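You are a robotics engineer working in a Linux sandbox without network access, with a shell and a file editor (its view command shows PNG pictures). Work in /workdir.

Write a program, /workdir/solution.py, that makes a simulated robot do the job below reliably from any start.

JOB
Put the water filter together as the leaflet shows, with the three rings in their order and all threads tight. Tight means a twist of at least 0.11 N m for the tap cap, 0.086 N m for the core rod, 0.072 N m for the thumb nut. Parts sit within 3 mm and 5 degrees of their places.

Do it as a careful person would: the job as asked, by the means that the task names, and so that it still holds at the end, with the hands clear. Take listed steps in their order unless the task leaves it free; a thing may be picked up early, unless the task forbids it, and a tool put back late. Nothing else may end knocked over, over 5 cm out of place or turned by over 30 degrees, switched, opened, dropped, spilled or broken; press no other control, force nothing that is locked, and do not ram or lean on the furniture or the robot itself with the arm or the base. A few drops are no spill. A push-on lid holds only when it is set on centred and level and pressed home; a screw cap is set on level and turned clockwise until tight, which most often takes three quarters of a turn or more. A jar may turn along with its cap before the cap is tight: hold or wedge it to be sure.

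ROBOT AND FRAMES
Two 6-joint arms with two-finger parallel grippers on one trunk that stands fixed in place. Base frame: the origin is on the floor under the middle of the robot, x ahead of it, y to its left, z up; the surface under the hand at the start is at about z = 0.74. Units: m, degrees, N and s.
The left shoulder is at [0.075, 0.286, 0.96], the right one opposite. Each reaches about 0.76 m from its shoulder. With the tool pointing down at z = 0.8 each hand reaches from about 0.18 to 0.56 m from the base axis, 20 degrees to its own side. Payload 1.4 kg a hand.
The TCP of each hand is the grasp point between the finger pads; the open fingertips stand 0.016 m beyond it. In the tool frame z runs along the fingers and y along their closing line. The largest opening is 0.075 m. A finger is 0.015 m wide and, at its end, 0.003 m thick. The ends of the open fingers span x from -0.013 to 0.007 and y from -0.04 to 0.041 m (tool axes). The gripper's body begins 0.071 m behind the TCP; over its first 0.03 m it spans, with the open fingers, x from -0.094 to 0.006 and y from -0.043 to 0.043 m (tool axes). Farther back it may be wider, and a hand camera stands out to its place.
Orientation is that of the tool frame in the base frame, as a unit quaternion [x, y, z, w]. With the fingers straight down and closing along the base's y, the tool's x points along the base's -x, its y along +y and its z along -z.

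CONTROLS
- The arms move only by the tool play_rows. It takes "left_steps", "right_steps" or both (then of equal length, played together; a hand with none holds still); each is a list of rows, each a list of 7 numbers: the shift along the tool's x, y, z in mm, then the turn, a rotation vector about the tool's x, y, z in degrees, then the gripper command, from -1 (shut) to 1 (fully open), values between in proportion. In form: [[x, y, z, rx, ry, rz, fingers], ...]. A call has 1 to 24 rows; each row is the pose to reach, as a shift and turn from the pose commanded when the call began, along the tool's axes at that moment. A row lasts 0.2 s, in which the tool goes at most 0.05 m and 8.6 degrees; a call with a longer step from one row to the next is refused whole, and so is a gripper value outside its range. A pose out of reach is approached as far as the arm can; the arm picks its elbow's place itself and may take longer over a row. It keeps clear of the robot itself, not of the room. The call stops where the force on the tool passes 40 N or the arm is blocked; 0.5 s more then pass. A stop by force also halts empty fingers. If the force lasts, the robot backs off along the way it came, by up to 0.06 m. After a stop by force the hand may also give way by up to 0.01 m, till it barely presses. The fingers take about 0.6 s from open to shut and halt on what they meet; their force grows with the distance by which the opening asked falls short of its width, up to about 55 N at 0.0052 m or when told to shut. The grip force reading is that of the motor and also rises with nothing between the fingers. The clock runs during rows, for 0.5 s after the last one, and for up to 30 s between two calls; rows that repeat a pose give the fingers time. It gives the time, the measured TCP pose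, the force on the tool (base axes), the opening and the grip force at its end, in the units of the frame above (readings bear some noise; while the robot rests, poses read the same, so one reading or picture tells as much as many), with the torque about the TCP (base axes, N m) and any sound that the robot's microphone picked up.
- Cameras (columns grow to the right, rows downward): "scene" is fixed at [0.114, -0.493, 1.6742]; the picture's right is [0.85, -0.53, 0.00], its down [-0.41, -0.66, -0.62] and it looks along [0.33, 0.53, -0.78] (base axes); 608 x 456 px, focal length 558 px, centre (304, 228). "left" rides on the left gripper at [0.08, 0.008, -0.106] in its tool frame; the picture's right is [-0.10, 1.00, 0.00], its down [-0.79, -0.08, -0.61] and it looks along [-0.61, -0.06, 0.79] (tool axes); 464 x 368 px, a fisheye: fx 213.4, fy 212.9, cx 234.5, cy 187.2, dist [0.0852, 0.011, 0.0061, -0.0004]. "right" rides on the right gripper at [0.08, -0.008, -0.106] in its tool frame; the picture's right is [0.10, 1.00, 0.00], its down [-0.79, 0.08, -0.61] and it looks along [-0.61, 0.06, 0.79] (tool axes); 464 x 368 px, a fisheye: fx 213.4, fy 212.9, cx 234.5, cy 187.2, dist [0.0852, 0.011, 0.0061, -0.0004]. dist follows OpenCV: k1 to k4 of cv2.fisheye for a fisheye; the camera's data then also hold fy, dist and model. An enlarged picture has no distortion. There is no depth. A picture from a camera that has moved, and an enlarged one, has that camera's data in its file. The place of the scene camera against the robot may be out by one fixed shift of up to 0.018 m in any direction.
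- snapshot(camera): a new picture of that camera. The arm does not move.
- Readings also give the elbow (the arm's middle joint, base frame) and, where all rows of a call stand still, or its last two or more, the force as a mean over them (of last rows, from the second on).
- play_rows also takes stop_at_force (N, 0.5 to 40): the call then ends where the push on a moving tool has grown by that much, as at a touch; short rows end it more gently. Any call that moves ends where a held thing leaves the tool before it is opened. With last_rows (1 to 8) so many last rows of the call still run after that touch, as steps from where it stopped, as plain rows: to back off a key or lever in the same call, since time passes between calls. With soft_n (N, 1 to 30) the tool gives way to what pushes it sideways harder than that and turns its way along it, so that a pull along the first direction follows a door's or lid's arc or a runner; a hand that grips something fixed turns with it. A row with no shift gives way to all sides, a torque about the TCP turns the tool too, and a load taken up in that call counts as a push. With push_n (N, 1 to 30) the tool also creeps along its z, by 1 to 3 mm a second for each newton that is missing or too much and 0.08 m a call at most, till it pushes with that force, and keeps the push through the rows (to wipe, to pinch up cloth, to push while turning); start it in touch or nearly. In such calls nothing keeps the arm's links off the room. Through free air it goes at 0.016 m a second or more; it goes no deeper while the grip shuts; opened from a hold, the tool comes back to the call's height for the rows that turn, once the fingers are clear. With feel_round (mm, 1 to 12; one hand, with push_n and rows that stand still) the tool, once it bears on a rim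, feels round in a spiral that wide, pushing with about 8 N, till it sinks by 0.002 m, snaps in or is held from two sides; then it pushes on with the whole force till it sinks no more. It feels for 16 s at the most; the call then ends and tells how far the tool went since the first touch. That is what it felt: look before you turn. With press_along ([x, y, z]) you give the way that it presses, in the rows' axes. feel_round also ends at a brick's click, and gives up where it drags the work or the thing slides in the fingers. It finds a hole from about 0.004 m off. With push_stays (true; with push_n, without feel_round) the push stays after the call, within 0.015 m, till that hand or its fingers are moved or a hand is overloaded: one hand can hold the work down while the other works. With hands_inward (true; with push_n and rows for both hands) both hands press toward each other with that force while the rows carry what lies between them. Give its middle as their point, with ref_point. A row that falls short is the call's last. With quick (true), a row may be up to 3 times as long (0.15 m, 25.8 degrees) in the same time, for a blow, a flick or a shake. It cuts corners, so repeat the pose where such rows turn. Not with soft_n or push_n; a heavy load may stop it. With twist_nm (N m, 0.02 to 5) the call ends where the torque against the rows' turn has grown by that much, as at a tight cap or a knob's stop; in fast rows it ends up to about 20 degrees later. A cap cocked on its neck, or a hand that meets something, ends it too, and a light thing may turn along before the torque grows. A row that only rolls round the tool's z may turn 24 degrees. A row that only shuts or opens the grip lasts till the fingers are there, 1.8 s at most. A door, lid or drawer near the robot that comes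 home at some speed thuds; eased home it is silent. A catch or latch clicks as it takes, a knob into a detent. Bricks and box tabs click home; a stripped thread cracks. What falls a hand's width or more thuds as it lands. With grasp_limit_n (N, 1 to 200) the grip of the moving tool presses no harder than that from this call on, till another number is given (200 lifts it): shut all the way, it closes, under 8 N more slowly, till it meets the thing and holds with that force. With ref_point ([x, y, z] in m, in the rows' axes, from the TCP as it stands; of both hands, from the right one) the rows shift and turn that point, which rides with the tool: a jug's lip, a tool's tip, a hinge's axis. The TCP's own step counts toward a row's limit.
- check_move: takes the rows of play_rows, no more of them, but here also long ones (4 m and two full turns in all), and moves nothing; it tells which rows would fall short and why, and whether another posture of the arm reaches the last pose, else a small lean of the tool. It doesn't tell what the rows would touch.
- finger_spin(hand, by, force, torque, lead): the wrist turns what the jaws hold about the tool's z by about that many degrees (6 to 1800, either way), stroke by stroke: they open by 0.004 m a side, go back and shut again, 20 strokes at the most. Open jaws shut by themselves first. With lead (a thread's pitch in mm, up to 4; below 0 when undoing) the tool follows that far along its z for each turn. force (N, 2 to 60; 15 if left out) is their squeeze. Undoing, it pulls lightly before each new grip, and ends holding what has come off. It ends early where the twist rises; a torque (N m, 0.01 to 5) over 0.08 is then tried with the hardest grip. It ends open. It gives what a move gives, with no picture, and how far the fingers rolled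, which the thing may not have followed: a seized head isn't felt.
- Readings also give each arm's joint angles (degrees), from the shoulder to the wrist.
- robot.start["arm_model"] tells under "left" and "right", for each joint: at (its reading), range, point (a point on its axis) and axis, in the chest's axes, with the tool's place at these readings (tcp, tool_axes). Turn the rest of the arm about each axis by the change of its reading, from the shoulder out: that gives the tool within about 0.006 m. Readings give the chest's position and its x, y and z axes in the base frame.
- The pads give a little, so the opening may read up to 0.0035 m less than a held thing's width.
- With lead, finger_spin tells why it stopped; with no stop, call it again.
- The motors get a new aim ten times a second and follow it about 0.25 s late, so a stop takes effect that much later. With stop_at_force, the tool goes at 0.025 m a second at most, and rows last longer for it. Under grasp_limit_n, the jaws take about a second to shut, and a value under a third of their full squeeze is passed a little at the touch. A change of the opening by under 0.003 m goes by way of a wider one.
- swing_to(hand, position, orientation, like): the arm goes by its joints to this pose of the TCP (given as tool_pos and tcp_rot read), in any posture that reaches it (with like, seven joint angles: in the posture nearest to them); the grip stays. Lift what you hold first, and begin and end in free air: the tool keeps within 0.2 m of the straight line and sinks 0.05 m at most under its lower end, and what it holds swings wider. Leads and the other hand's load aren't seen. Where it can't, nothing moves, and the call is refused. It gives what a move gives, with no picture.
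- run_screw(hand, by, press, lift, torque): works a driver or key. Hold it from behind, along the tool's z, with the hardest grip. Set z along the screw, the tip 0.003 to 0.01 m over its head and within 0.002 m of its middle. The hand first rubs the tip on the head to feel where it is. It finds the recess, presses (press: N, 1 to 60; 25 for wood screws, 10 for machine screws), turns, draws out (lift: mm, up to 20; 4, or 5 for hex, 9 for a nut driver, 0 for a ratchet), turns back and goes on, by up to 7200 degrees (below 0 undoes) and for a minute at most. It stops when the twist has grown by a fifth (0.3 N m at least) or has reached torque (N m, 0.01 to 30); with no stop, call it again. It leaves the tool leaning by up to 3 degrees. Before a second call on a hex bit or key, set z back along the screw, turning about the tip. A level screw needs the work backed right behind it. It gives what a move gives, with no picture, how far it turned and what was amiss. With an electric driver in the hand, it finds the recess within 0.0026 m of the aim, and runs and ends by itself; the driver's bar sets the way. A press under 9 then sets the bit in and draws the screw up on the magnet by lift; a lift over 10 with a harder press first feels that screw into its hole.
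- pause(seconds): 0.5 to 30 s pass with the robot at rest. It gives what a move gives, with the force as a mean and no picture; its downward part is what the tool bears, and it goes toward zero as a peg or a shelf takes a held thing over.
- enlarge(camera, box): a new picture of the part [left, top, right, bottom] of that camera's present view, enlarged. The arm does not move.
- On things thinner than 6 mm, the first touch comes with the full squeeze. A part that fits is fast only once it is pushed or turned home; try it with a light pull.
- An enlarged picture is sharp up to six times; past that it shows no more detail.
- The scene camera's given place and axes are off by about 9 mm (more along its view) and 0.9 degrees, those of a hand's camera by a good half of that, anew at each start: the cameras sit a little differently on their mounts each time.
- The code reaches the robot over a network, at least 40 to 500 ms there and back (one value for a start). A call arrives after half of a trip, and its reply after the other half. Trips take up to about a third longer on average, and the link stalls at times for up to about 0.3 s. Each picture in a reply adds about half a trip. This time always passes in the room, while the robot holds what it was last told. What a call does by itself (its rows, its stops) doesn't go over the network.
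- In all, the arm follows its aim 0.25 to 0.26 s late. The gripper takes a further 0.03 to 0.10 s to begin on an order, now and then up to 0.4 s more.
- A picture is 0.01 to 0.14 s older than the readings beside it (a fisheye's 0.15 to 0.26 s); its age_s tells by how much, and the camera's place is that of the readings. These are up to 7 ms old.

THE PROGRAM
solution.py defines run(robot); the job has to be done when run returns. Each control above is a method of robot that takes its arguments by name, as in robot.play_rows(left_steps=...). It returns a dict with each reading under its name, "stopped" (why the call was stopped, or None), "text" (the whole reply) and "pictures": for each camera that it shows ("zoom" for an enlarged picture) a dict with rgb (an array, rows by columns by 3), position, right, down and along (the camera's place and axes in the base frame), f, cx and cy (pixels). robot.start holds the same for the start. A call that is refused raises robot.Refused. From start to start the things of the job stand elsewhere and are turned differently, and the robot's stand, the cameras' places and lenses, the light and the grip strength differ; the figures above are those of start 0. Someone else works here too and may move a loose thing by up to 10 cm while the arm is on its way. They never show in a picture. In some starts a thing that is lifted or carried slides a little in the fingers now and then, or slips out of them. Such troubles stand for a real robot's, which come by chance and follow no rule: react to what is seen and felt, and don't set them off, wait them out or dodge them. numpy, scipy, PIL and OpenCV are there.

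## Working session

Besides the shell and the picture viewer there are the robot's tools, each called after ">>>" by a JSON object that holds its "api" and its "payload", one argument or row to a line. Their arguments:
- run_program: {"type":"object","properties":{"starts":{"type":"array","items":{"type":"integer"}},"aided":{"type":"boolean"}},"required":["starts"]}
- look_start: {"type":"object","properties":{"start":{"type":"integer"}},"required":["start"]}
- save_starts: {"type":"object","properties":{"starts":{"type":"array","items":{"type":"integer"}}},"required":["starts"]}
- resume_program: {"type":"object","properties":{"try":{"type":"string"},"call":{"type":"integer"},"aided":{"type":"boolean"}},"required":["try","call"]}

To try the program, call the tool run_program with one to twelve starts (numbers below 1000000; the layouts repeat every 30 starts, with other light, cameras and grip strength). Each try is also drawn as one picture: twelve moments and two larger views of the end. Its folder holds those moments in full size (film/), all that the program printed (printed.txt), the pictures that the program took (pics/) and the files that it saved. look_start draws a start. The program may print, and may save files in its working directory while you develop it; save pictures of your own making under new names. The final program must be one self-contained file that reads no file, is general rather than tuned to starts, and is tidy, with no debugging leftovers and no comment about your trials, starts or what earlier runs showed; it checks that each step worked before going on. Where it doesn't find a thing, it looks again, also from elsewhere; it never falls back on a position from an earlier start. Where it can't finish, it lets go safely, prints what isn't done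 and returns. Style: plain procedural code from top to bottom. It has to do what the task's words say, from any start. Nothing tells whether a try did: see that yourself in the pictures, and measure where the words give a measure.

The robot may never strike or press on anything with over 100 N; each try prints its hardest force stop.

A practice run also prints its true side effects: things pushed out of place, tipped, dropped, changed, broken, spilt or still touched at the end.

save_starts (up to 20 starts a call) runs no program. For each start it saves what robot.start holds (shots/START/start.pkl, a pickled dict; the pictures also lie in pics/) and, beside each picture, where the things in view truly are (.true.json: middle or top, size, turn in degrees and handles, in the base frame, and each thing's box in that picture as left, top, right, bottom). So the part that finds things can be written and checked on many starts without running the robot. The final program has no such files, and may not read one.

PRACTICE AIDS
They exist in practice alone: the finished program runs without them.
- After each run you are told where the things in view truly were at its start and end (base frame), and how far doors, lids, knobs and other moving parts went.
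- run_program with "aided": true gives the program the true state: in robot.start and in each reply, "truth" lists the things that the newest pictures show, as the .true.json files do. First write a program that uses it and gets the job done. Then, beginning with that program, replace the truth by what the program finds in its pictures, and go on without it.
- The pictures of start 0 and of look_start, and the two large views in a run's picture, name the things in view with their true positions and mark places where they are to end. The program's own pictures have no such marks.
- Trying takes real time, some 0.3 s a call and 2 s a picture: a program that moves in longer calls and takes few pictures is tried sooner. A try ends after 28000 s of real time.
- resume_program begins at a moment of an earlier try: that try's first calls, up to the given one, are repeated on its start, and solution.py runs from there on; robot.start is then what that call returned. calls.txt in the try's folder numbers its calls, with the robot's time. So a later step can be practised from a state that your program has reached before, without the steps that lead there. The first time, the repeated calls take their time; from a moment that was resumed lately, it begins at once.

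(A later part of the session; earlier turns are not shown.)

```bash
cd /workdir && wc -l prog/* && cat exp/full.py
```

```text
   79 prog/10_head.py
  142 prog/20_geometry.py
  238 prog/30_vision.py
  263 prog/40_find.py
  307 prog/50_motion.py
   66 prog/60_survey.py
  321 prog/70_handle.py
  368 prog/80_fit.py
   77 prog/85_run.py
   43 prog/90_dev.py
 1904 total
def experiment(robot):
    run_job(robot)
```

```bash
cd /workdir && cat tools/t_plan.py | head -80; cat tools/build.py
```

```text
# planner check on the true layouts, without motion
from dev import *
import dev
restore('runs/009_start12/k*mapped.pkl')
def layout(s):
    TT={}
    for f in glob.glob(f'shots/{s}/pics/*.true.json'):
        for t in json.load(open(f))['things']:TT[t['name']]=t
    things.clear();job['fitted']=[];job['misses']=[]
    for n,t in TT.items():
        if n in NM:things[NM[n]]=dict(pose=true_pose(t),state='loose',mark=None)
    g=table_grid(4);bare=np.ones(g.shape[:2],np.uint8)
    TT.setdefault('grey tray',dict(centre=[.48,-.156,0],size=[.25,.3]))
    for n in('green tray','grey tray'):
        c=np.array(TT[n]['centre'])*1000;z=np.array(TT[n]['size'])*500
        bare[(abs(g[...,0]-c[0])<z[1]+2)&(abs(g[...,1]-c[1])<z[0]+2)]=0
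    k=place(things['tank']['pose']);bare[(g[...,0]>k[0]+170)&(abs(g[...,1]-k[1])<210)]=0;bare[g[...,0]<185]=0;bare[abs(g[...,1])>620]=0
    job["ground"] = 4 * (cv2.distanceTransform(bare, cv2.DIST_L2, 5) - cv2.distanceTransform(1 - bare, cv2.DIST_L2, 5))
if __name__=='__main__':
  for s in map(int,sys.argv[1:]):
    layout(s);L=[];dev.log=lambda *a:L.append(a);t=time.time()
    site=choose_site();bl=list(dict.fromkeys(in_the_way(site)+hemmed_in(site)));print(s,place(site)[:2],round(time.time()-t,1),end=' ')
    def parked(n,ko):
        P={h:free_spot(n,h,ko) for h in HANDS};v,h,*_=choose_grip(n,lambda h,_,g:pick_merit(h,n,P[h],g,PART[n]['width']+14));things[n]['pose']=P[h];print('PARK',n,h[0],round(v,1),place(P[h])[:2],end=' ')
    for n in bl:parked(n,tank_way(site))
    def stop(*a):raise StopIteration
    dev.take=stop
    try:carry_tank(site)
    except StopIteration:print('tank',round(L[-1][1],1),L[-1][2][0],*L[-1][4:],end='; ')
    except RuntimeError as e:print(e)
    things['tank']['pose']=site
    for n in list(PART)[1:]:
        v,h,gap,g=choose_grip(n,fit_merit)
        if v<2.5:parked(n,[]);v,h,gap,g=choose_grip(n,fit_merit)
        if v<3.5:print(n,h[0],round(v,1),*L[-1][-4:-2],end='; ')
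        if n in THREAD:
            e=swing_room(h,n,g[None])[:,0];e=e[:,(e.min(0)+e.sum(0)).argmax()];print(n,h[0],round(pitch_of(g)),'stroke',e.sum(),end='; ')
        job['fitted'].append(n);del things[n]
    print()
# build.py EXP.py [state.pkl ...] -> dev solution.py (state chosen by tool position) ; build.py final -> clean solution.py
import sys,glob,pickle,zlib,base64
src=''.join(open(f).read() for f in sorted(glob.glob('/workdir/prog/[0-8]*.py')))
if sys.argv[1]=='final':
    src=''.join(l for l in src.splitlines(True) if not l.rstrip().endswith('#DEV'))
else:
    st='';ds=[]
    for f in sys.argv[2:]:
        d=pickle.load(open(f,'rb'));d.pop('views',None);ds.append(d);print(f,'resume at call',d['n'])
    if ds:st=base64.b64encode(zlib.compress(pickle.dumps(ds))).decode()
    src=src.replace('def run(robot):','def run_job(robot):')+open('/workdir/prog/90_dev.py').read()+f'STATE={st!r}\n'+open(sys.argv[1]).read()
compile(src,'s','exec');open('/workdir/solution.py','w').write(src);print(len(src.splitlines()),'lines')
```

```bash
cd /workdir && (python tools/t_plan.py 0 1 2 3 4 5 6 7 8 9 > tmp/plan_a.txt 2>&1 &) ; timeout 560 python tools/t_plan.py 10 11 12 13 14 15 16 17 18 19 > tmp/plan_b.txt 2>&1; sleep 15; cat tmp/plan_a.txt tmp/plan_b.txt
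```

```text
0 [390.  20.] 2.0 PARK gasket r 4.4 [ 470. -440.] PARK nut l 3.3 [280. 540.] tank 3.9 l 21 -80; cap r 35 stroke 130; rod r 21 stroke 150; black ring r 2.6 46 60; nut l 21 stroke 140; 
1 [390. -20.] 1.6 PARK plunger r 4.4 [ 280. -510.] tank 3.9 r 21 0; cap r 35 stroke 130; gasket r 3.1 -15 10; rod r 21 stroke 160; sleeve l 3.3 46 -70; nut r 21 stroke 140; 
2 [440.  80.] 1.8 tank 3.9 l 21 -70; cap r 35 stroke 140; rod r 3.5 41 10; rod r 41 stroke 110; red ring r 3.3 35 50; nut l 35 stroke 140; 
3 [410.  30.] 1.1 tank 3.9 l 28 -80; cap r 35 stroke 130; rod r 35 stroke 140; PARK red ring r 3.3 [ 330. -430.] nut r 35 stroke 130; 
4 [400. -10.] 1.7 PARK cap l 3.8 [290. 500.] tank 3.9 r 21 0; PARK cap l 4.4 [290. 500.] cap l 2.3 35 60; cap l 35 stroke 30; rod r 21 stroke 160; nut r 28 stroke 140; 
5 [390. -20.] 1.6 tank 3.9 r 21 90; cap r 35 stroke 130; rod r 21 stroke 160; nut r 21 stroke 140; 
6 [380. -20.] 1.5 PARK black ring l 4.4 [320. 500.] tank 3.8 r 35 -10; cap r 35 stroke 130; rod r 21 stroke 170; red ring r 3.1 21 60; plate l 2.7 -15 20; nut r 21 stroke 140; 
7 [390. -20.] 1.2 PARK sleeve l 4.4 [290. 500.] tank 3.8 r 35 0; cap r 35 stroke 130; rod r 21 stroke 160; nut r 21 stroke 140; 
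8 [390. -20.] 1.2 PARK red ring l 4.4 [310. 500.] tank 3.9 r 28 -10; cap r 35 stroke 130; rod r 21 stroke 160; nut r 21 stroke 140; 
9 [ 390. -120.] 1.3 PARK cap r 4.4 [ 440. -520.] PARK nut r 4.3 [ 280. -570.] tank 3.9 r 21 -10; cap r 35 stroke 110; rod r 21 stroke 200; nut r 21 stroke 160; 
10 [390. -10.] 1.1 tank 4.0 r 13 0; cap r 35 stroke 130; rod r 21 stroke 160; nut r 28 stroke 140; 
11 [410.  20.] 2.4 tank 3.9 l 13 -70; cap r 35 stroke 130; rod r 28 stroke 140; nut r 28 stroke 120; 
12 [390.  20.] 1.6 tank 3.9 l 21 -70; cap r 35 stroke 130; rod r 21 stroke 150; plate l 2.8 -15 -20; nut r 28 stroke 130; 
13 [390. -20.] 1.2 tank 3.9 r 13 90; cap r 35 stroke 130; rod r 21 stroke 160; black ring r 3.3 28 10; nut r 21 stroke 140; 
14 [410. -30.] 1.3 tank 3.9 r 28 0; cap r 35 stroke 130; rod r 21 stroke 160; red ring l 3.1 46 -60; nut r 28 stroke 140; 
15 [390. -70.] 1.3 tank 3.9 r 21 -10; cap r 35 stroke 120; gasket r 3.4 -5 -60; rod r 21 stroke 190; red ring r 2.7 -15 0; nut r 21 stroke 150; 
16 [390.  20.] 1.6 PARK plunger r 4.4 [ 310. -130.] PARK red ring r 4.4 [ 290. -510.] tank 3.8 l 35 -70; cap r 35 stroke 130; rod r 21 stroke 150; black ring r 3.4 21 -40; nut r 35 stroke 130; 
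17 [450. -70.] 1.3 tank 3.9 r 28 -10; cap r 35 stroke 120; rod r 28 stroke 160; nut r 35 stroke 140; 
18 [390. -70.] 1.7 PARK red ring r 4.4 [ 360. -520.] tank 4.0 r 13 0; cap r 35 stroke 120; rod r 21 stroke 190; nut r 21 stroke 150; 
19 [380.  80.] 1.3 tank 3.9 l 13 -60; cap r 35 stroke 140; PARK gasket r 2.2 [ 460. -480.] rod r 35 stroke 140; nut r 35 stroke 120; 
```

```bash
cd /workdir && cat prog/10_head.py prog/70_handle.py
```

```text
"""Put the water filter together.

Lengths are in mm and angles in degrees; a pose is a 4 x 4 matrix. Every part is round, so it is found by laying
the edges of its half section over the hand cameras' pictures. The same sightings calibrate the two arms.
"""
import cv2
import numpy as np
from scipy.spatial.transform import Rotation

X, Y, Z = np.eye(3)
HANDS = ("left", "right")
TABLE = 740.0

# Half sections as (radius, height) above the part's underside.
RING = [(8.7, 0.65), (21.85, 0.65), (22.15, 18.9), (21, 20.1), (9.6, 20.1), (8.7, 18.9), (8.7, 0.65)]
SECTION = {
    "tank": [(0, 0), (72, 0), (70, 35), (66, 39), (8, 39), (8, 129), (4, 129), (4, 165.4), (3, 167), (0, 167)],
    "tank wall": [(65, 39), (65, 135), (62.5, 135)],
    "tap": [(0, 22), (4.8, 22), (10.5, 39), (10.5, 70), (7.5, 70), (6.5, 68.5), (6.5, 45), (0, 45)],
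    "plunger": [(0, 0), (3.7, 0), (5.96, 3), (6, 34.65), (5.15, 35.85), (0, 35.85)],
    "cap": [(0, 0), (16.15, 0), (16.15, 25.2), (0, 27)],
    "deck": [(4.5, 0), (60, 0), (61, 5.9), (69.5, 5.9), (69.5, 17.9), (67.2, 17.9), (65.9, 9.8), (14.2, 9.8),
             (14.2, 20.4), (13, 21.9), (4.4, 21.9), (4.5, 0)],
    "gasket": [(14.75, 0), (28, 0), (28.05, 9.1), (14.6, 9.1), (14.75, 0)],
    "rod": [(0, 0), (8.06, 0), (8.1, 62.7), (6.5, 63), (3.85, 63), (3.7, 84), (3, 86), (0, 86)],
    "red ring": RING, "yellow ring": RING,
    "black ring": [(8.7, 0.2), (22, 0.2), (22.35, 18.4), (21.2, 19.6), (9.7, 19.6), (8.7, 18.4), (8.7, 0.2)],
    "sleeve": [(22.8, 1.5), (28.4, 0), (28.25, 65.5), (23.95, 65.5), (23, 64), (22.8, 1.5)],
    "plate": [(5.4, 0), (28.1, 0), (28.15, 9.15), (5.55, 9.15), (5.4, 0)],
    "nut": [(0, 0), (15.2, 0), (14.95, 18.35), (0, 20)],
    "upper tank": [(62, 0), (64.5, 0), (65, 12), (62, 12), (62, 0)],
    "upper wall": [(65, 12), (65, 118), (62.6, 118)],
    "lid": [(0, 0), (60, 0), (61, 6), (67, 6), (67, 10), (11, 15), (13, 35), (11, 37), (0, 37)],
}
CLEAR = ("tank wall", "upper wall")
# Parts that are spotted by their upright sides, as darker or lighter than what lies beside them.
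SLIM = {"plunger": -1, "rod": 1}
TAP = np.array([107.7, 0, 0])
ON_TAP = ("plunger", "cap")
PIECES = {"tank": [("tank wall", 0 * X), ("tap", TAP)], "upper tank": [("upper wall", 0 * X)]}

# In the leaflet's order. rims: circles (radius, height) by which the part is spotted; tips: height of the
# fingertips on it; width: what they close on; seat: height of its underside in the finished filter; meets: the
# heights of its underside at which it has to find its way over or into something; force: of the grip, in N;
# wall: its radius, where the fingers take the part by its wall.
PART = {
    "tank": dict(colour="blue", rims=[(70, 35), (65, 135)], tips=110, width=17, seat=0, meets=[], force=40),
    "plunger": dict(colour="black", rims=[(6, 5), (6, 18), (6, 32)], tips=27, width=12, seat=46, meets=[70]),
    "cap": dict(colour="blue", rims=[(16, 1), (16, 25)], tips=15, width=32, seat=62, meets=[82, 70], force=30),
    "deck": dict(colour="blue", rims=[(69.5, 18)], tips=13.5, width=28, seat=129, meets=[167]),
    "gasket": dict(colour="orange", rims=[(28, 9)], tips=3, width=56, seat=139, meets=[167, 151]),
    "rod": dict(colour="white", rims=[(8, 42), (8, 58), (3.5, 85)], tips=44, width=16, seat=151, meets=[167], force=45),
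    "red ring": dict(colour="red", rims=[(22, 19)], tips=6, width=44, seat=151, meets=[237, 214]),
    "yellow ring": dict(colour="yellow", rims=[(22, 19)], tips=6, width=44, seat=171, meets=[237, 214]),
    "black ring": dict(colour="black", rims=[(22, 19)], tips=6, width=44, seat=191, meets=[237, 214]),
    "sleeve": dict(colour="white", rims=[(28, 65)], tips=46, width=56, seat=148, meets=[237, 211]),
    "plate": dict(colour="blue", rims=[(28, 9)], tips=3, width=56, seat=213, meets=[237]),
    "nut": dict(colour="white", rims=[(15, 18)], tips=7, width=30, seat=222, meets=[237], force=28),
    "upper tank": dict(colour=None, rims=[(64, 12), (64, 118)], tips=100, width=3.5, seat=139, meets=[245, 147],
                       force=45, wall=63.8),
    "lid": dict(colour="blue", rims=[(67, 10)], tips=20, width=26, seat=250, meets=[257]),
}

# The threads: the twist that is tight (N m), the pitch, and the turn from the first touch to the stop.
THREAD = {"cap": (0.11, 2.0, 1080), "rod": (0.086, 1.25, 2160), "nut": (0.072, 1.25, 2160)}
# What the joints' friction alone adds to the reading of a twist.
IDLE_TWIST = 0.1

# Ranges of hue, saturation and value.
COLOUR = {
    "blue": [(203, 232), (0.33, 1), (0.1, 1)], "red": [(-5, 12), (0.42, 1), (0.2, 1)],
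    "orange": [(11, 21), (0.55, 1), (0.25, 1)], "yellow": [(39, 58), (0.48, 1), (0.25, 1)],
    "black": [(0, 360), (0, 0.4), (0, 0.42)], "white": [(0, 360), (0, 0.2), (0.45, 1)],
    "wood": [(20, 42), (0.24, 0.56), (0.2, 1)], None: [(0, 360), (0, 1), (0, 1)],
}

# Where the right hand looks at the table from: x, y, height, yaw and pitch. It rests at the last one.
VIEWPOINTS = [(330, -120, 270, 50, 5), (480, -170, 270, 0, 25), (330, -230, 250, -30, 0),
              (510, -420, 240, 25, 22), (270, -420, 270, 30, 5)]


# ---------------------------------------------------------------- choosing grips

def grip(name, pitch, side=1):
    """The tool's pose on a part, in the part's frame. A wall may be taken on either side."""
    at = side * PART[name].get("wall", 0) * Y + PART[name]["tips"] * Z
    return shift(at) @ about(Y, 180 - pitch) @ shift(-TIP)


def height(name):
    return corners(model_of(name))[:, 2].max()


def hover(name):
    """How far the hand rises from a part to be clear above it."""
    return max(35, height(name) - PART[name]["tips"] + 15)


def merit(hand, poses, rise, gap, obstacles, margin=1):
    """How good each tool pose is, from there up by rise: 2 at best, below 0 where it is out of reach or collides."""
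    q = joints_for(hand, np.array([shift(z * Z) @ poses for z in (0, rise / 2, rise)]))
    room = joint_room(q).min(0)
    clear = np.full(room.shape, -10.0)
    if (room > 2).any():
        clear[room > 2] = clearance(hand, q[:, room > 2], gap, obstacles, home(other_hand(hand))).min(0)
    wrist = (q[0, ..., 4] / 90) ** 2 + (q[0, ..., 5] / 120) ** 2
    value = np.minimum(room / 15, 1) * 0.6 + np.minimum(clear / 8, 1) + 0.4 - 0.2 * wrist
    return np.where((room > 2) & (clear > margin), value, -10)


def blind(hand, poses, target, obstacles):
    """For each tool pose, whether something stands between its camera and the target."""
    line = np.linspace(place(poses @ arms[hand]["mount"]), target, 12)
    gaps = [gap_to_body(hand, line - place(arms[hand]["base"]))] + [gap_to(*thing, line, 0) for thing in obstacles]
    return np.min(gaps, (0, 1)) < 8


def shunned(poses, step):
    """For each tool pose, how much it is like those with which this step has failed."""
    return sum(0.6 * (poses[..., :3, 1] @ across) ** 4 for failed, across in job["misses"] if failed == step)


def pick_merit(hand, name, T, grips, gap):
    """The merit of each grip, from each side, on a part that stands there.

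    The camera should see the part, and the fingers should keep off the trays' rims."""
    poses = T @ about(Z, YAWS) @ grips[:, None]
    value = merit(hand, poses, hover(name), gap, others(name) + [(model_of(name), T)] * (name == "tank"))
    if PART[name]["tips"] < 12 and T[2, 3] < TABLE + 15:
        tips = np.array([place(poses @ shift(TIP + [x, y, 0])) for x in (-8, 8) for y in (-gap / 2 - 2, gap / 2 + 2)])
        from_rim = (ground(tips) + 2) * np.sign(ground(place(T)[None]))
        value -= np.clip(12 - from_rim.min(0), 0, 20) / 8
    value -= 0.8 * blind(hand, shift(hover(name) * Z) @ poses, apply(T, height(name) / 2 * Z), others(name))
    reach = np.linalg.norm((place(T) - place(arms[hand]["base"]))[:2])
    return value - shunned(poses, "take " + name) - max(reach - 450, 0) / 1000


def swing_room(hand, name, grips):
    """For each grip and side, how far the hand can turn round the part on its thread: clockwise and back."""
    poses = shift(apply(things["tank"]["pose"], seat_of(name) + 3 * Z)) @ about(Z, YAWS) @ grips[:, None]
    free = merit(hand, poses, 4, PART[name]["width"] + 12, others(name), margin=6.5) > 0
    return np.array([np.cumprod([np.roll(free, way * k, 1) for k in range(1, 19)], 0).sum(0) for way in (1, -1)]) * 10


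def fit_merit(hand, name, grips):
    """The merit of each grip, from each side, for putting the part in its place on the tank.

    A thread needs room to turn, and the camera must not look at the tap through the tank."""
    part, tank = PART[name], things["tank"]["pose"]
    poses = shift(apply(tank, seat_of(name))) @ about(Z, YAWS) @ grips[:, None]
    rise = max(part["meets"][0] + 14 - part["seat"], hover(name))
    value = merit(hand, shift(6 * Z) @ poses, rise - 6, part["width"] + 12, others(name))
    if name in ON_TAP:
        value -= 2 * blind(hand, poses, apply(tank, seat_of(name)), [(PIECES["tank"][:1], tank)])
    if name in THREAD:
        value -= np.interp(swing_room(hand, name, grips).min(0), [0, 50, 90], [2.2, 0.5, 0])
    return value


def choose_grip(name, goal_merit):
    """The merit, hand, opening and grip that are best both for taking the part and for where it is to go."""
    best = (-np.inf,)
    for hand in HANDS:
        for side in (-1, 1) if "wall" in PART[name] else (1,):
            grips = grip(name, PITCHES, side)
            ahead = goal_merit(hand, name, grips).max(1) - ((PITCHES - 21) / 35) ** 2
            for spare in (11, 19):
                gap = PART[name]["width"] + spare
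                T = shift(place(things[name]["pose"]))
                value = pick_merit(hand, name, T, grips, gap) + ahead[:, None] + spare / 50
                i, k = np.unravel_index(value.argmax(), value.shape)
                if value[i, k] > best[0]:
                    best = value[i, k], hand, gap, about(Z, YAWS[k]) @ grips[i]
                    note = (PITCHES[i], YAWS[k], side, ahead[i])  #DEV
    log("  grip", name, *best[:3], "pitch, yaw, side, ahead", *note)  #DEV
    return best


# ---------------------------------------------------------------- taking and setting down

def sight(hand, name):
    """Look closely at a loose part; its pose, or None if it is not where it was."""
    thing, model, covers = things[name], model_of(name), others(name)
    view = look(hand, around(name, thing["pose"], 16))
    T = search(view, model, thing["pose"], 12, (-6, 0, 6), covers)
    T, score, cov = fit([view], model, T, (4, 1, 3), covers=covers)
    share = 1 if name == "tank" else colour_share(view, name, T, covers)[0]
    log("  sight", name, place(T) - place(thing["pose"]), turn_to_upright(T), score, share)  #DEV
    keep("sight " + name, [view], T=T)  #DEV
    if score < 0.35 or score * share ** 0.5 < 0.25 or np.linalg.norm(place(T) - place(thing["pose"])) > 18:
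        thing.update(state="lost", mark=None)
        assign([look(hand)], [name], 0.4)
        return None
    if np.linalg.norm(place(T) - place(thing["pose"])) > 8:
        thing["mark"] = None
    thing.update(state="loose", pose=shift(place(T)) @ about(Z, heading(T[:3, 0])))
    if T[2, 3] < TABLE + 15:
        note_sighting(view, name, T, cov)
        calibrate()
    return camera_at(hand, view["q"]) @ inverse(view["pose"]) @ T


def shut(hand, name, T, held):
    """Close the fingers, with this grip, on the part that stands at T."""
    play(hand, [arms[hand]["aim"]], 0, grasp_limit_n=PART[name].get("force", 24))
    log("  shut", name, arms[hand]["gap"], job["reply"][hand + "_gripper_force"], truly(name))  #DEV
    load = inverse(tool_at(hand)) @ shift(place(T)) @ about(Z, heading(T[:3, 0]))
    load[1, 3] = inverse(held)[1, 3]
    arms[hand]["load"] = (name, load)
    things[name].update(state="held", mark=None)
    if not holds(hand, name):
        raise RuntimeError("the fingers missed the " + name)


def rise(hand, mm):
    T = tool_at(hand)
    slide(hand, between(T, shift(mm * Z) @ T, 14))


def take(name, hand, gap, held):
    """Take hold of a part with this grip."""
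    rest(other_hand(hand))
    job["misses"].append(("take " + name, held[:3, 1]))
    travel(hand, shift(place(things[name]["pose"]) + hover(name) * Z) @ held, gap)
    T = sight(hand, name)
    if T is None:
        raise RuntimeError("the " + name + " is not where it was")
    goal = shift(place(T)) @ held
    creep(hand, shift((height(name) - PART[name]["tips"] + 6) * Z) @ goal, 3.0, 3)
    creep(hand, goal, 1.5, 3)
    if tool_at(hand)[2, 3] > goal[2, 3] + 3.5:
        rise(hand, hover(name))
        raise RuntimeError("the fingers do not get down beside the " + name)
    shut(hand, name, T, held)
    job["misses"].pop()


def unload(hand):
    """Note the held part as standing where it is; the opening that frees it."""
    name, T = arms[hand]["load"][0], held_pose(hand)
    things[name].update(pose=shift(place(T)) @ about(Z, heading(T[:3, 0])), state="loose")
    arms[hand].update(load=None, droop=0)
    return PART[name]["width"] + 12


def let_go(hand):
    """Ease the arm, open the fingers and lift them clear."""
    name = arms[hand]["load"][0]
    play(hand, [arms[hand]["q"]] * 3, [0, 0, unload(hand)], quick=True)
    rise(hand, hover(name))


def lift_clear(hand):
    """Lift the held part straight up off the table, or off the tank."""
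    name, at = arms[hand]["load"][0], place(held_pose(hand))
    on_tank = np.linalg.norm((at - apply(things["tank"]["pose"], seat_of(name)))[:2]) < 20
    short = TABLE + (PART[name]["meets"][0] + 14 if on_tank else 28) - at[2]
    if short > 2:
        rise(hand, short)


def held_pose(hand):
    return tool_at(hand) @ arms[hand]["load"][1]


def carry_tank(site):
    """Lift the tank a little by its column and set it down at the site."""
    T, best = things["tank"]["pose"], (0,)
    spin = heading(site[:3, 0]) - heading(T[:3, 0])
    for hand in HANDS:
        grips = grip("tank", PITCHES)
        here = pick_merit(hand, "tank", shift(place(T)), grips, 34)
        there = pick_merit(hand, "tank", shift(place(site)) @ about(Z, spin), grips, 34)
        i, k = np.unravel_index((here + there).argmax(), here.shape)
        if here[i, k] + there[i, k] > best[0]:
            best = here[i, k] + there[i, k], hand, 34, about(Z, YAWS[k]) @ grips[i]
            log("  tank grip", *best[:3], PITCHES[i], YAWS[k])  #DEV
    if best[0] <= 0:
        raise RuntimeError("the tank is out of reach")
    hand = best[1]
    take("tank", *best[1:])
    start, end, up = tool_at(hand), site @ inverse(arms[hand]["load"][1]), shift(12 * Z)
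    slide(hand, between(start, up @ start, 3.1), press=-TANK_WEIGHT * np.linspace(0.25, 1, 4))
    log("  lifted", place(tool_at(hand)) - place(start), truly("tank"))  #DEV
    slide(hand, between(up @ start, up @ end, 14, 6), press=-TANK_WEIGHT)
    log("  over", place(tool_at(hand)) - place(end), truly("tank"))  #DEV
    slide(hand, between(up @ end, end, 1.6), press=TANK_WEIGHT * np.linspace(-1, 0.2, 8))
    log("  down", place(tool_at(hand)) - place(end), truly("tank"))  #DEV
    let_go(hand)
    things["tank"]["pose"] = on_table(things["tank"]["pose"])
    stand_back(hand)
    see_tank([look(hand)])


def free_spot(name, hand, keep_out):
    """The handiest place on bare table for this hand to set a part down."""
    grid = table_grid(10)
    room = ground(grid) + 15
    for model, T in others(name) + keep_out:
        for piece, at in model:
            tall = max(z for _, z in SECTION[piece])
            room = np.minimum(room, np.linalg.norm((grid - apply(T, at))[..., :2], axis=2) - radius(piece) - tall / 3)
    reach = np.linalg.norm((grid - place(arms[hand]["base"]))[..., :2], axis=2)
    cost = (np.linalg.norm(grid - place(things[name]["pose"]), axis=2) / 4 + np.maximum(np.abs(reach - 370) - 70, 0)
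            + 3 * np.maximum(280 - grid[..., 0], 0) + np.interp(room - radius(name), [-100, 35, 90], [3000, 50, 0]))
    return shift([*grid.reshape(-1, 3)[cost.argmin(), :2], TABLE])


def set_down(hand, name, spot):
    """Stand the held part on the table."""
    held, gap = upright_hold(hand, spot), PART[name]["width"] + 14
    lift_clear(hand)
    goal = spot @ about(Z, YAWS[pick_merit(hand, name, spot, held[None], gap)[0].argmax()]) @ held
    travel(hand, shift(22 * Z) @ goal)
    creep(hand, shift(10 * Z) @ goal, 3, 1)
    slide(hand, between(shift(10 * Z) @ goal, shift(-3 * Z) @ goal, 4))
    let_go(hand)
    if sight(hand, name) is None:
        raise RuntimeError("the " + name + " does not stand where it was set down")


def empty(hand):
    """Stand what the hand holds on the table, or leave it on its thread."""
    if arms[hand]["load"]:
        name = arms[hand]["load"][0]
        if name == "tank":
            rise(hand, TABLE - held_pose(hand)[2, 3])
        if name == "tank" or job["turned"] or not holds(hand, name):
            let_go(hand)
        else:
            set_down(hand, name, free_spot(name, hand, []))


def park(name, keep_out):
    """Move a part to a free place that is easy to reach."""
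    places = {hand: free_spot(name, hand, keep_out) for hand in HANDS}
    gap = PART[name]["width"] + 14
    favour = {"left": 0, "right": 0.3}
    value, hand, *how = choose_grip(name, lambda h, _, grips: pick_merit(h, name, places[h], grips, gap) + favour[h])
    if value < 0:
        raise RuntimeError("the " + name + " is out of reach")
    log("  park", name, hand, place(places[hand]))  #DEV
    take(name, hand, *how)
    set_down(hand, name, places[hand])


def tank_way(site):
    """The room that the tank needs on its way to the site."""
    return [(model_of("tank"), T) for T in between(things["tank"]["pose"], site, 15, 8)]


def in_the_way(site):
    """The loose parts that have to make room before the tank can go to the site."""
    found = []
    for name, thing in things.items():
        spare = [np.linalg.norm((place(thing["pose"]) - apply(T, at))[:2]) - radius(piece) - radius(name)
                 for model, T in tank_way(site) for piece, at in model]
        if name != "tank" and (min(spare) < 18 or spare[-1] < 35):
            found.append(name)
    return found


def choose_site():
    """Where the tank is best worked on: on bare table near both arms, with its tap to the right."""
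    grid = table_grid(10)
    left, right = (np.linalg.norm((grid - place(arms[hand]["base"]))[..., :2], axis=2) for hand in HANDS)
    cost = (np.maximum(np.maximum(left, right), 420) + 2 * np.maximum(385 - grid[..., 0], 0)
            + 5 * np.maximum(370 - right, 0) + 3 * np.maximum(100 - ground(grid), 0)
            + 20 * np.maximum(85 - ground(grid), 0)).ravel()
    sites = []
    for k in np.argsort(cost)[:30]:
        at = np.r_[grid.reshape(-1, 3)[k, :2], TABLE]
        site = shift(at) @ about(Z, -100)
        sites.append((cost[k] + 25 * len(in_the_way(site)), site))
    return min(sites, key=lambda pair: pair[0])[1]


def hemmed_in(site):
    """The loose parts that would be hard to take and fit with the tank at the site."""
    start, things["tank"]["pose"] = things["tank"]["pose"], site
    found = []
    for name in list(PART)[1:]:
        near = np.linalg.norm(place(things[name]["pose"]) - place(site)) < 200
        if (near or name in ON_TAP) and choose_grip(name, fit_merit)[0] < 3:
            found.append(name)
        job["fitted"].append(name)
    things["tank"]["pose"], job["fitted"] = start, []
    return found


def place_tank():
    """Bring the tank to where both hands can reach its top."""
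    for hand in HANDS:
        empty(hand)
    site = choose_site()
    log("site", place(site), in_the_way(site))  #DEV
    for name in dict.fromkeys(in_the_way(site) + hemmed_in(site)):
        park(name, tank_way(site))
    if len(between(things["tank"]["pose"], site, 20, 8)) > 1:
        carry_tank(site)
```

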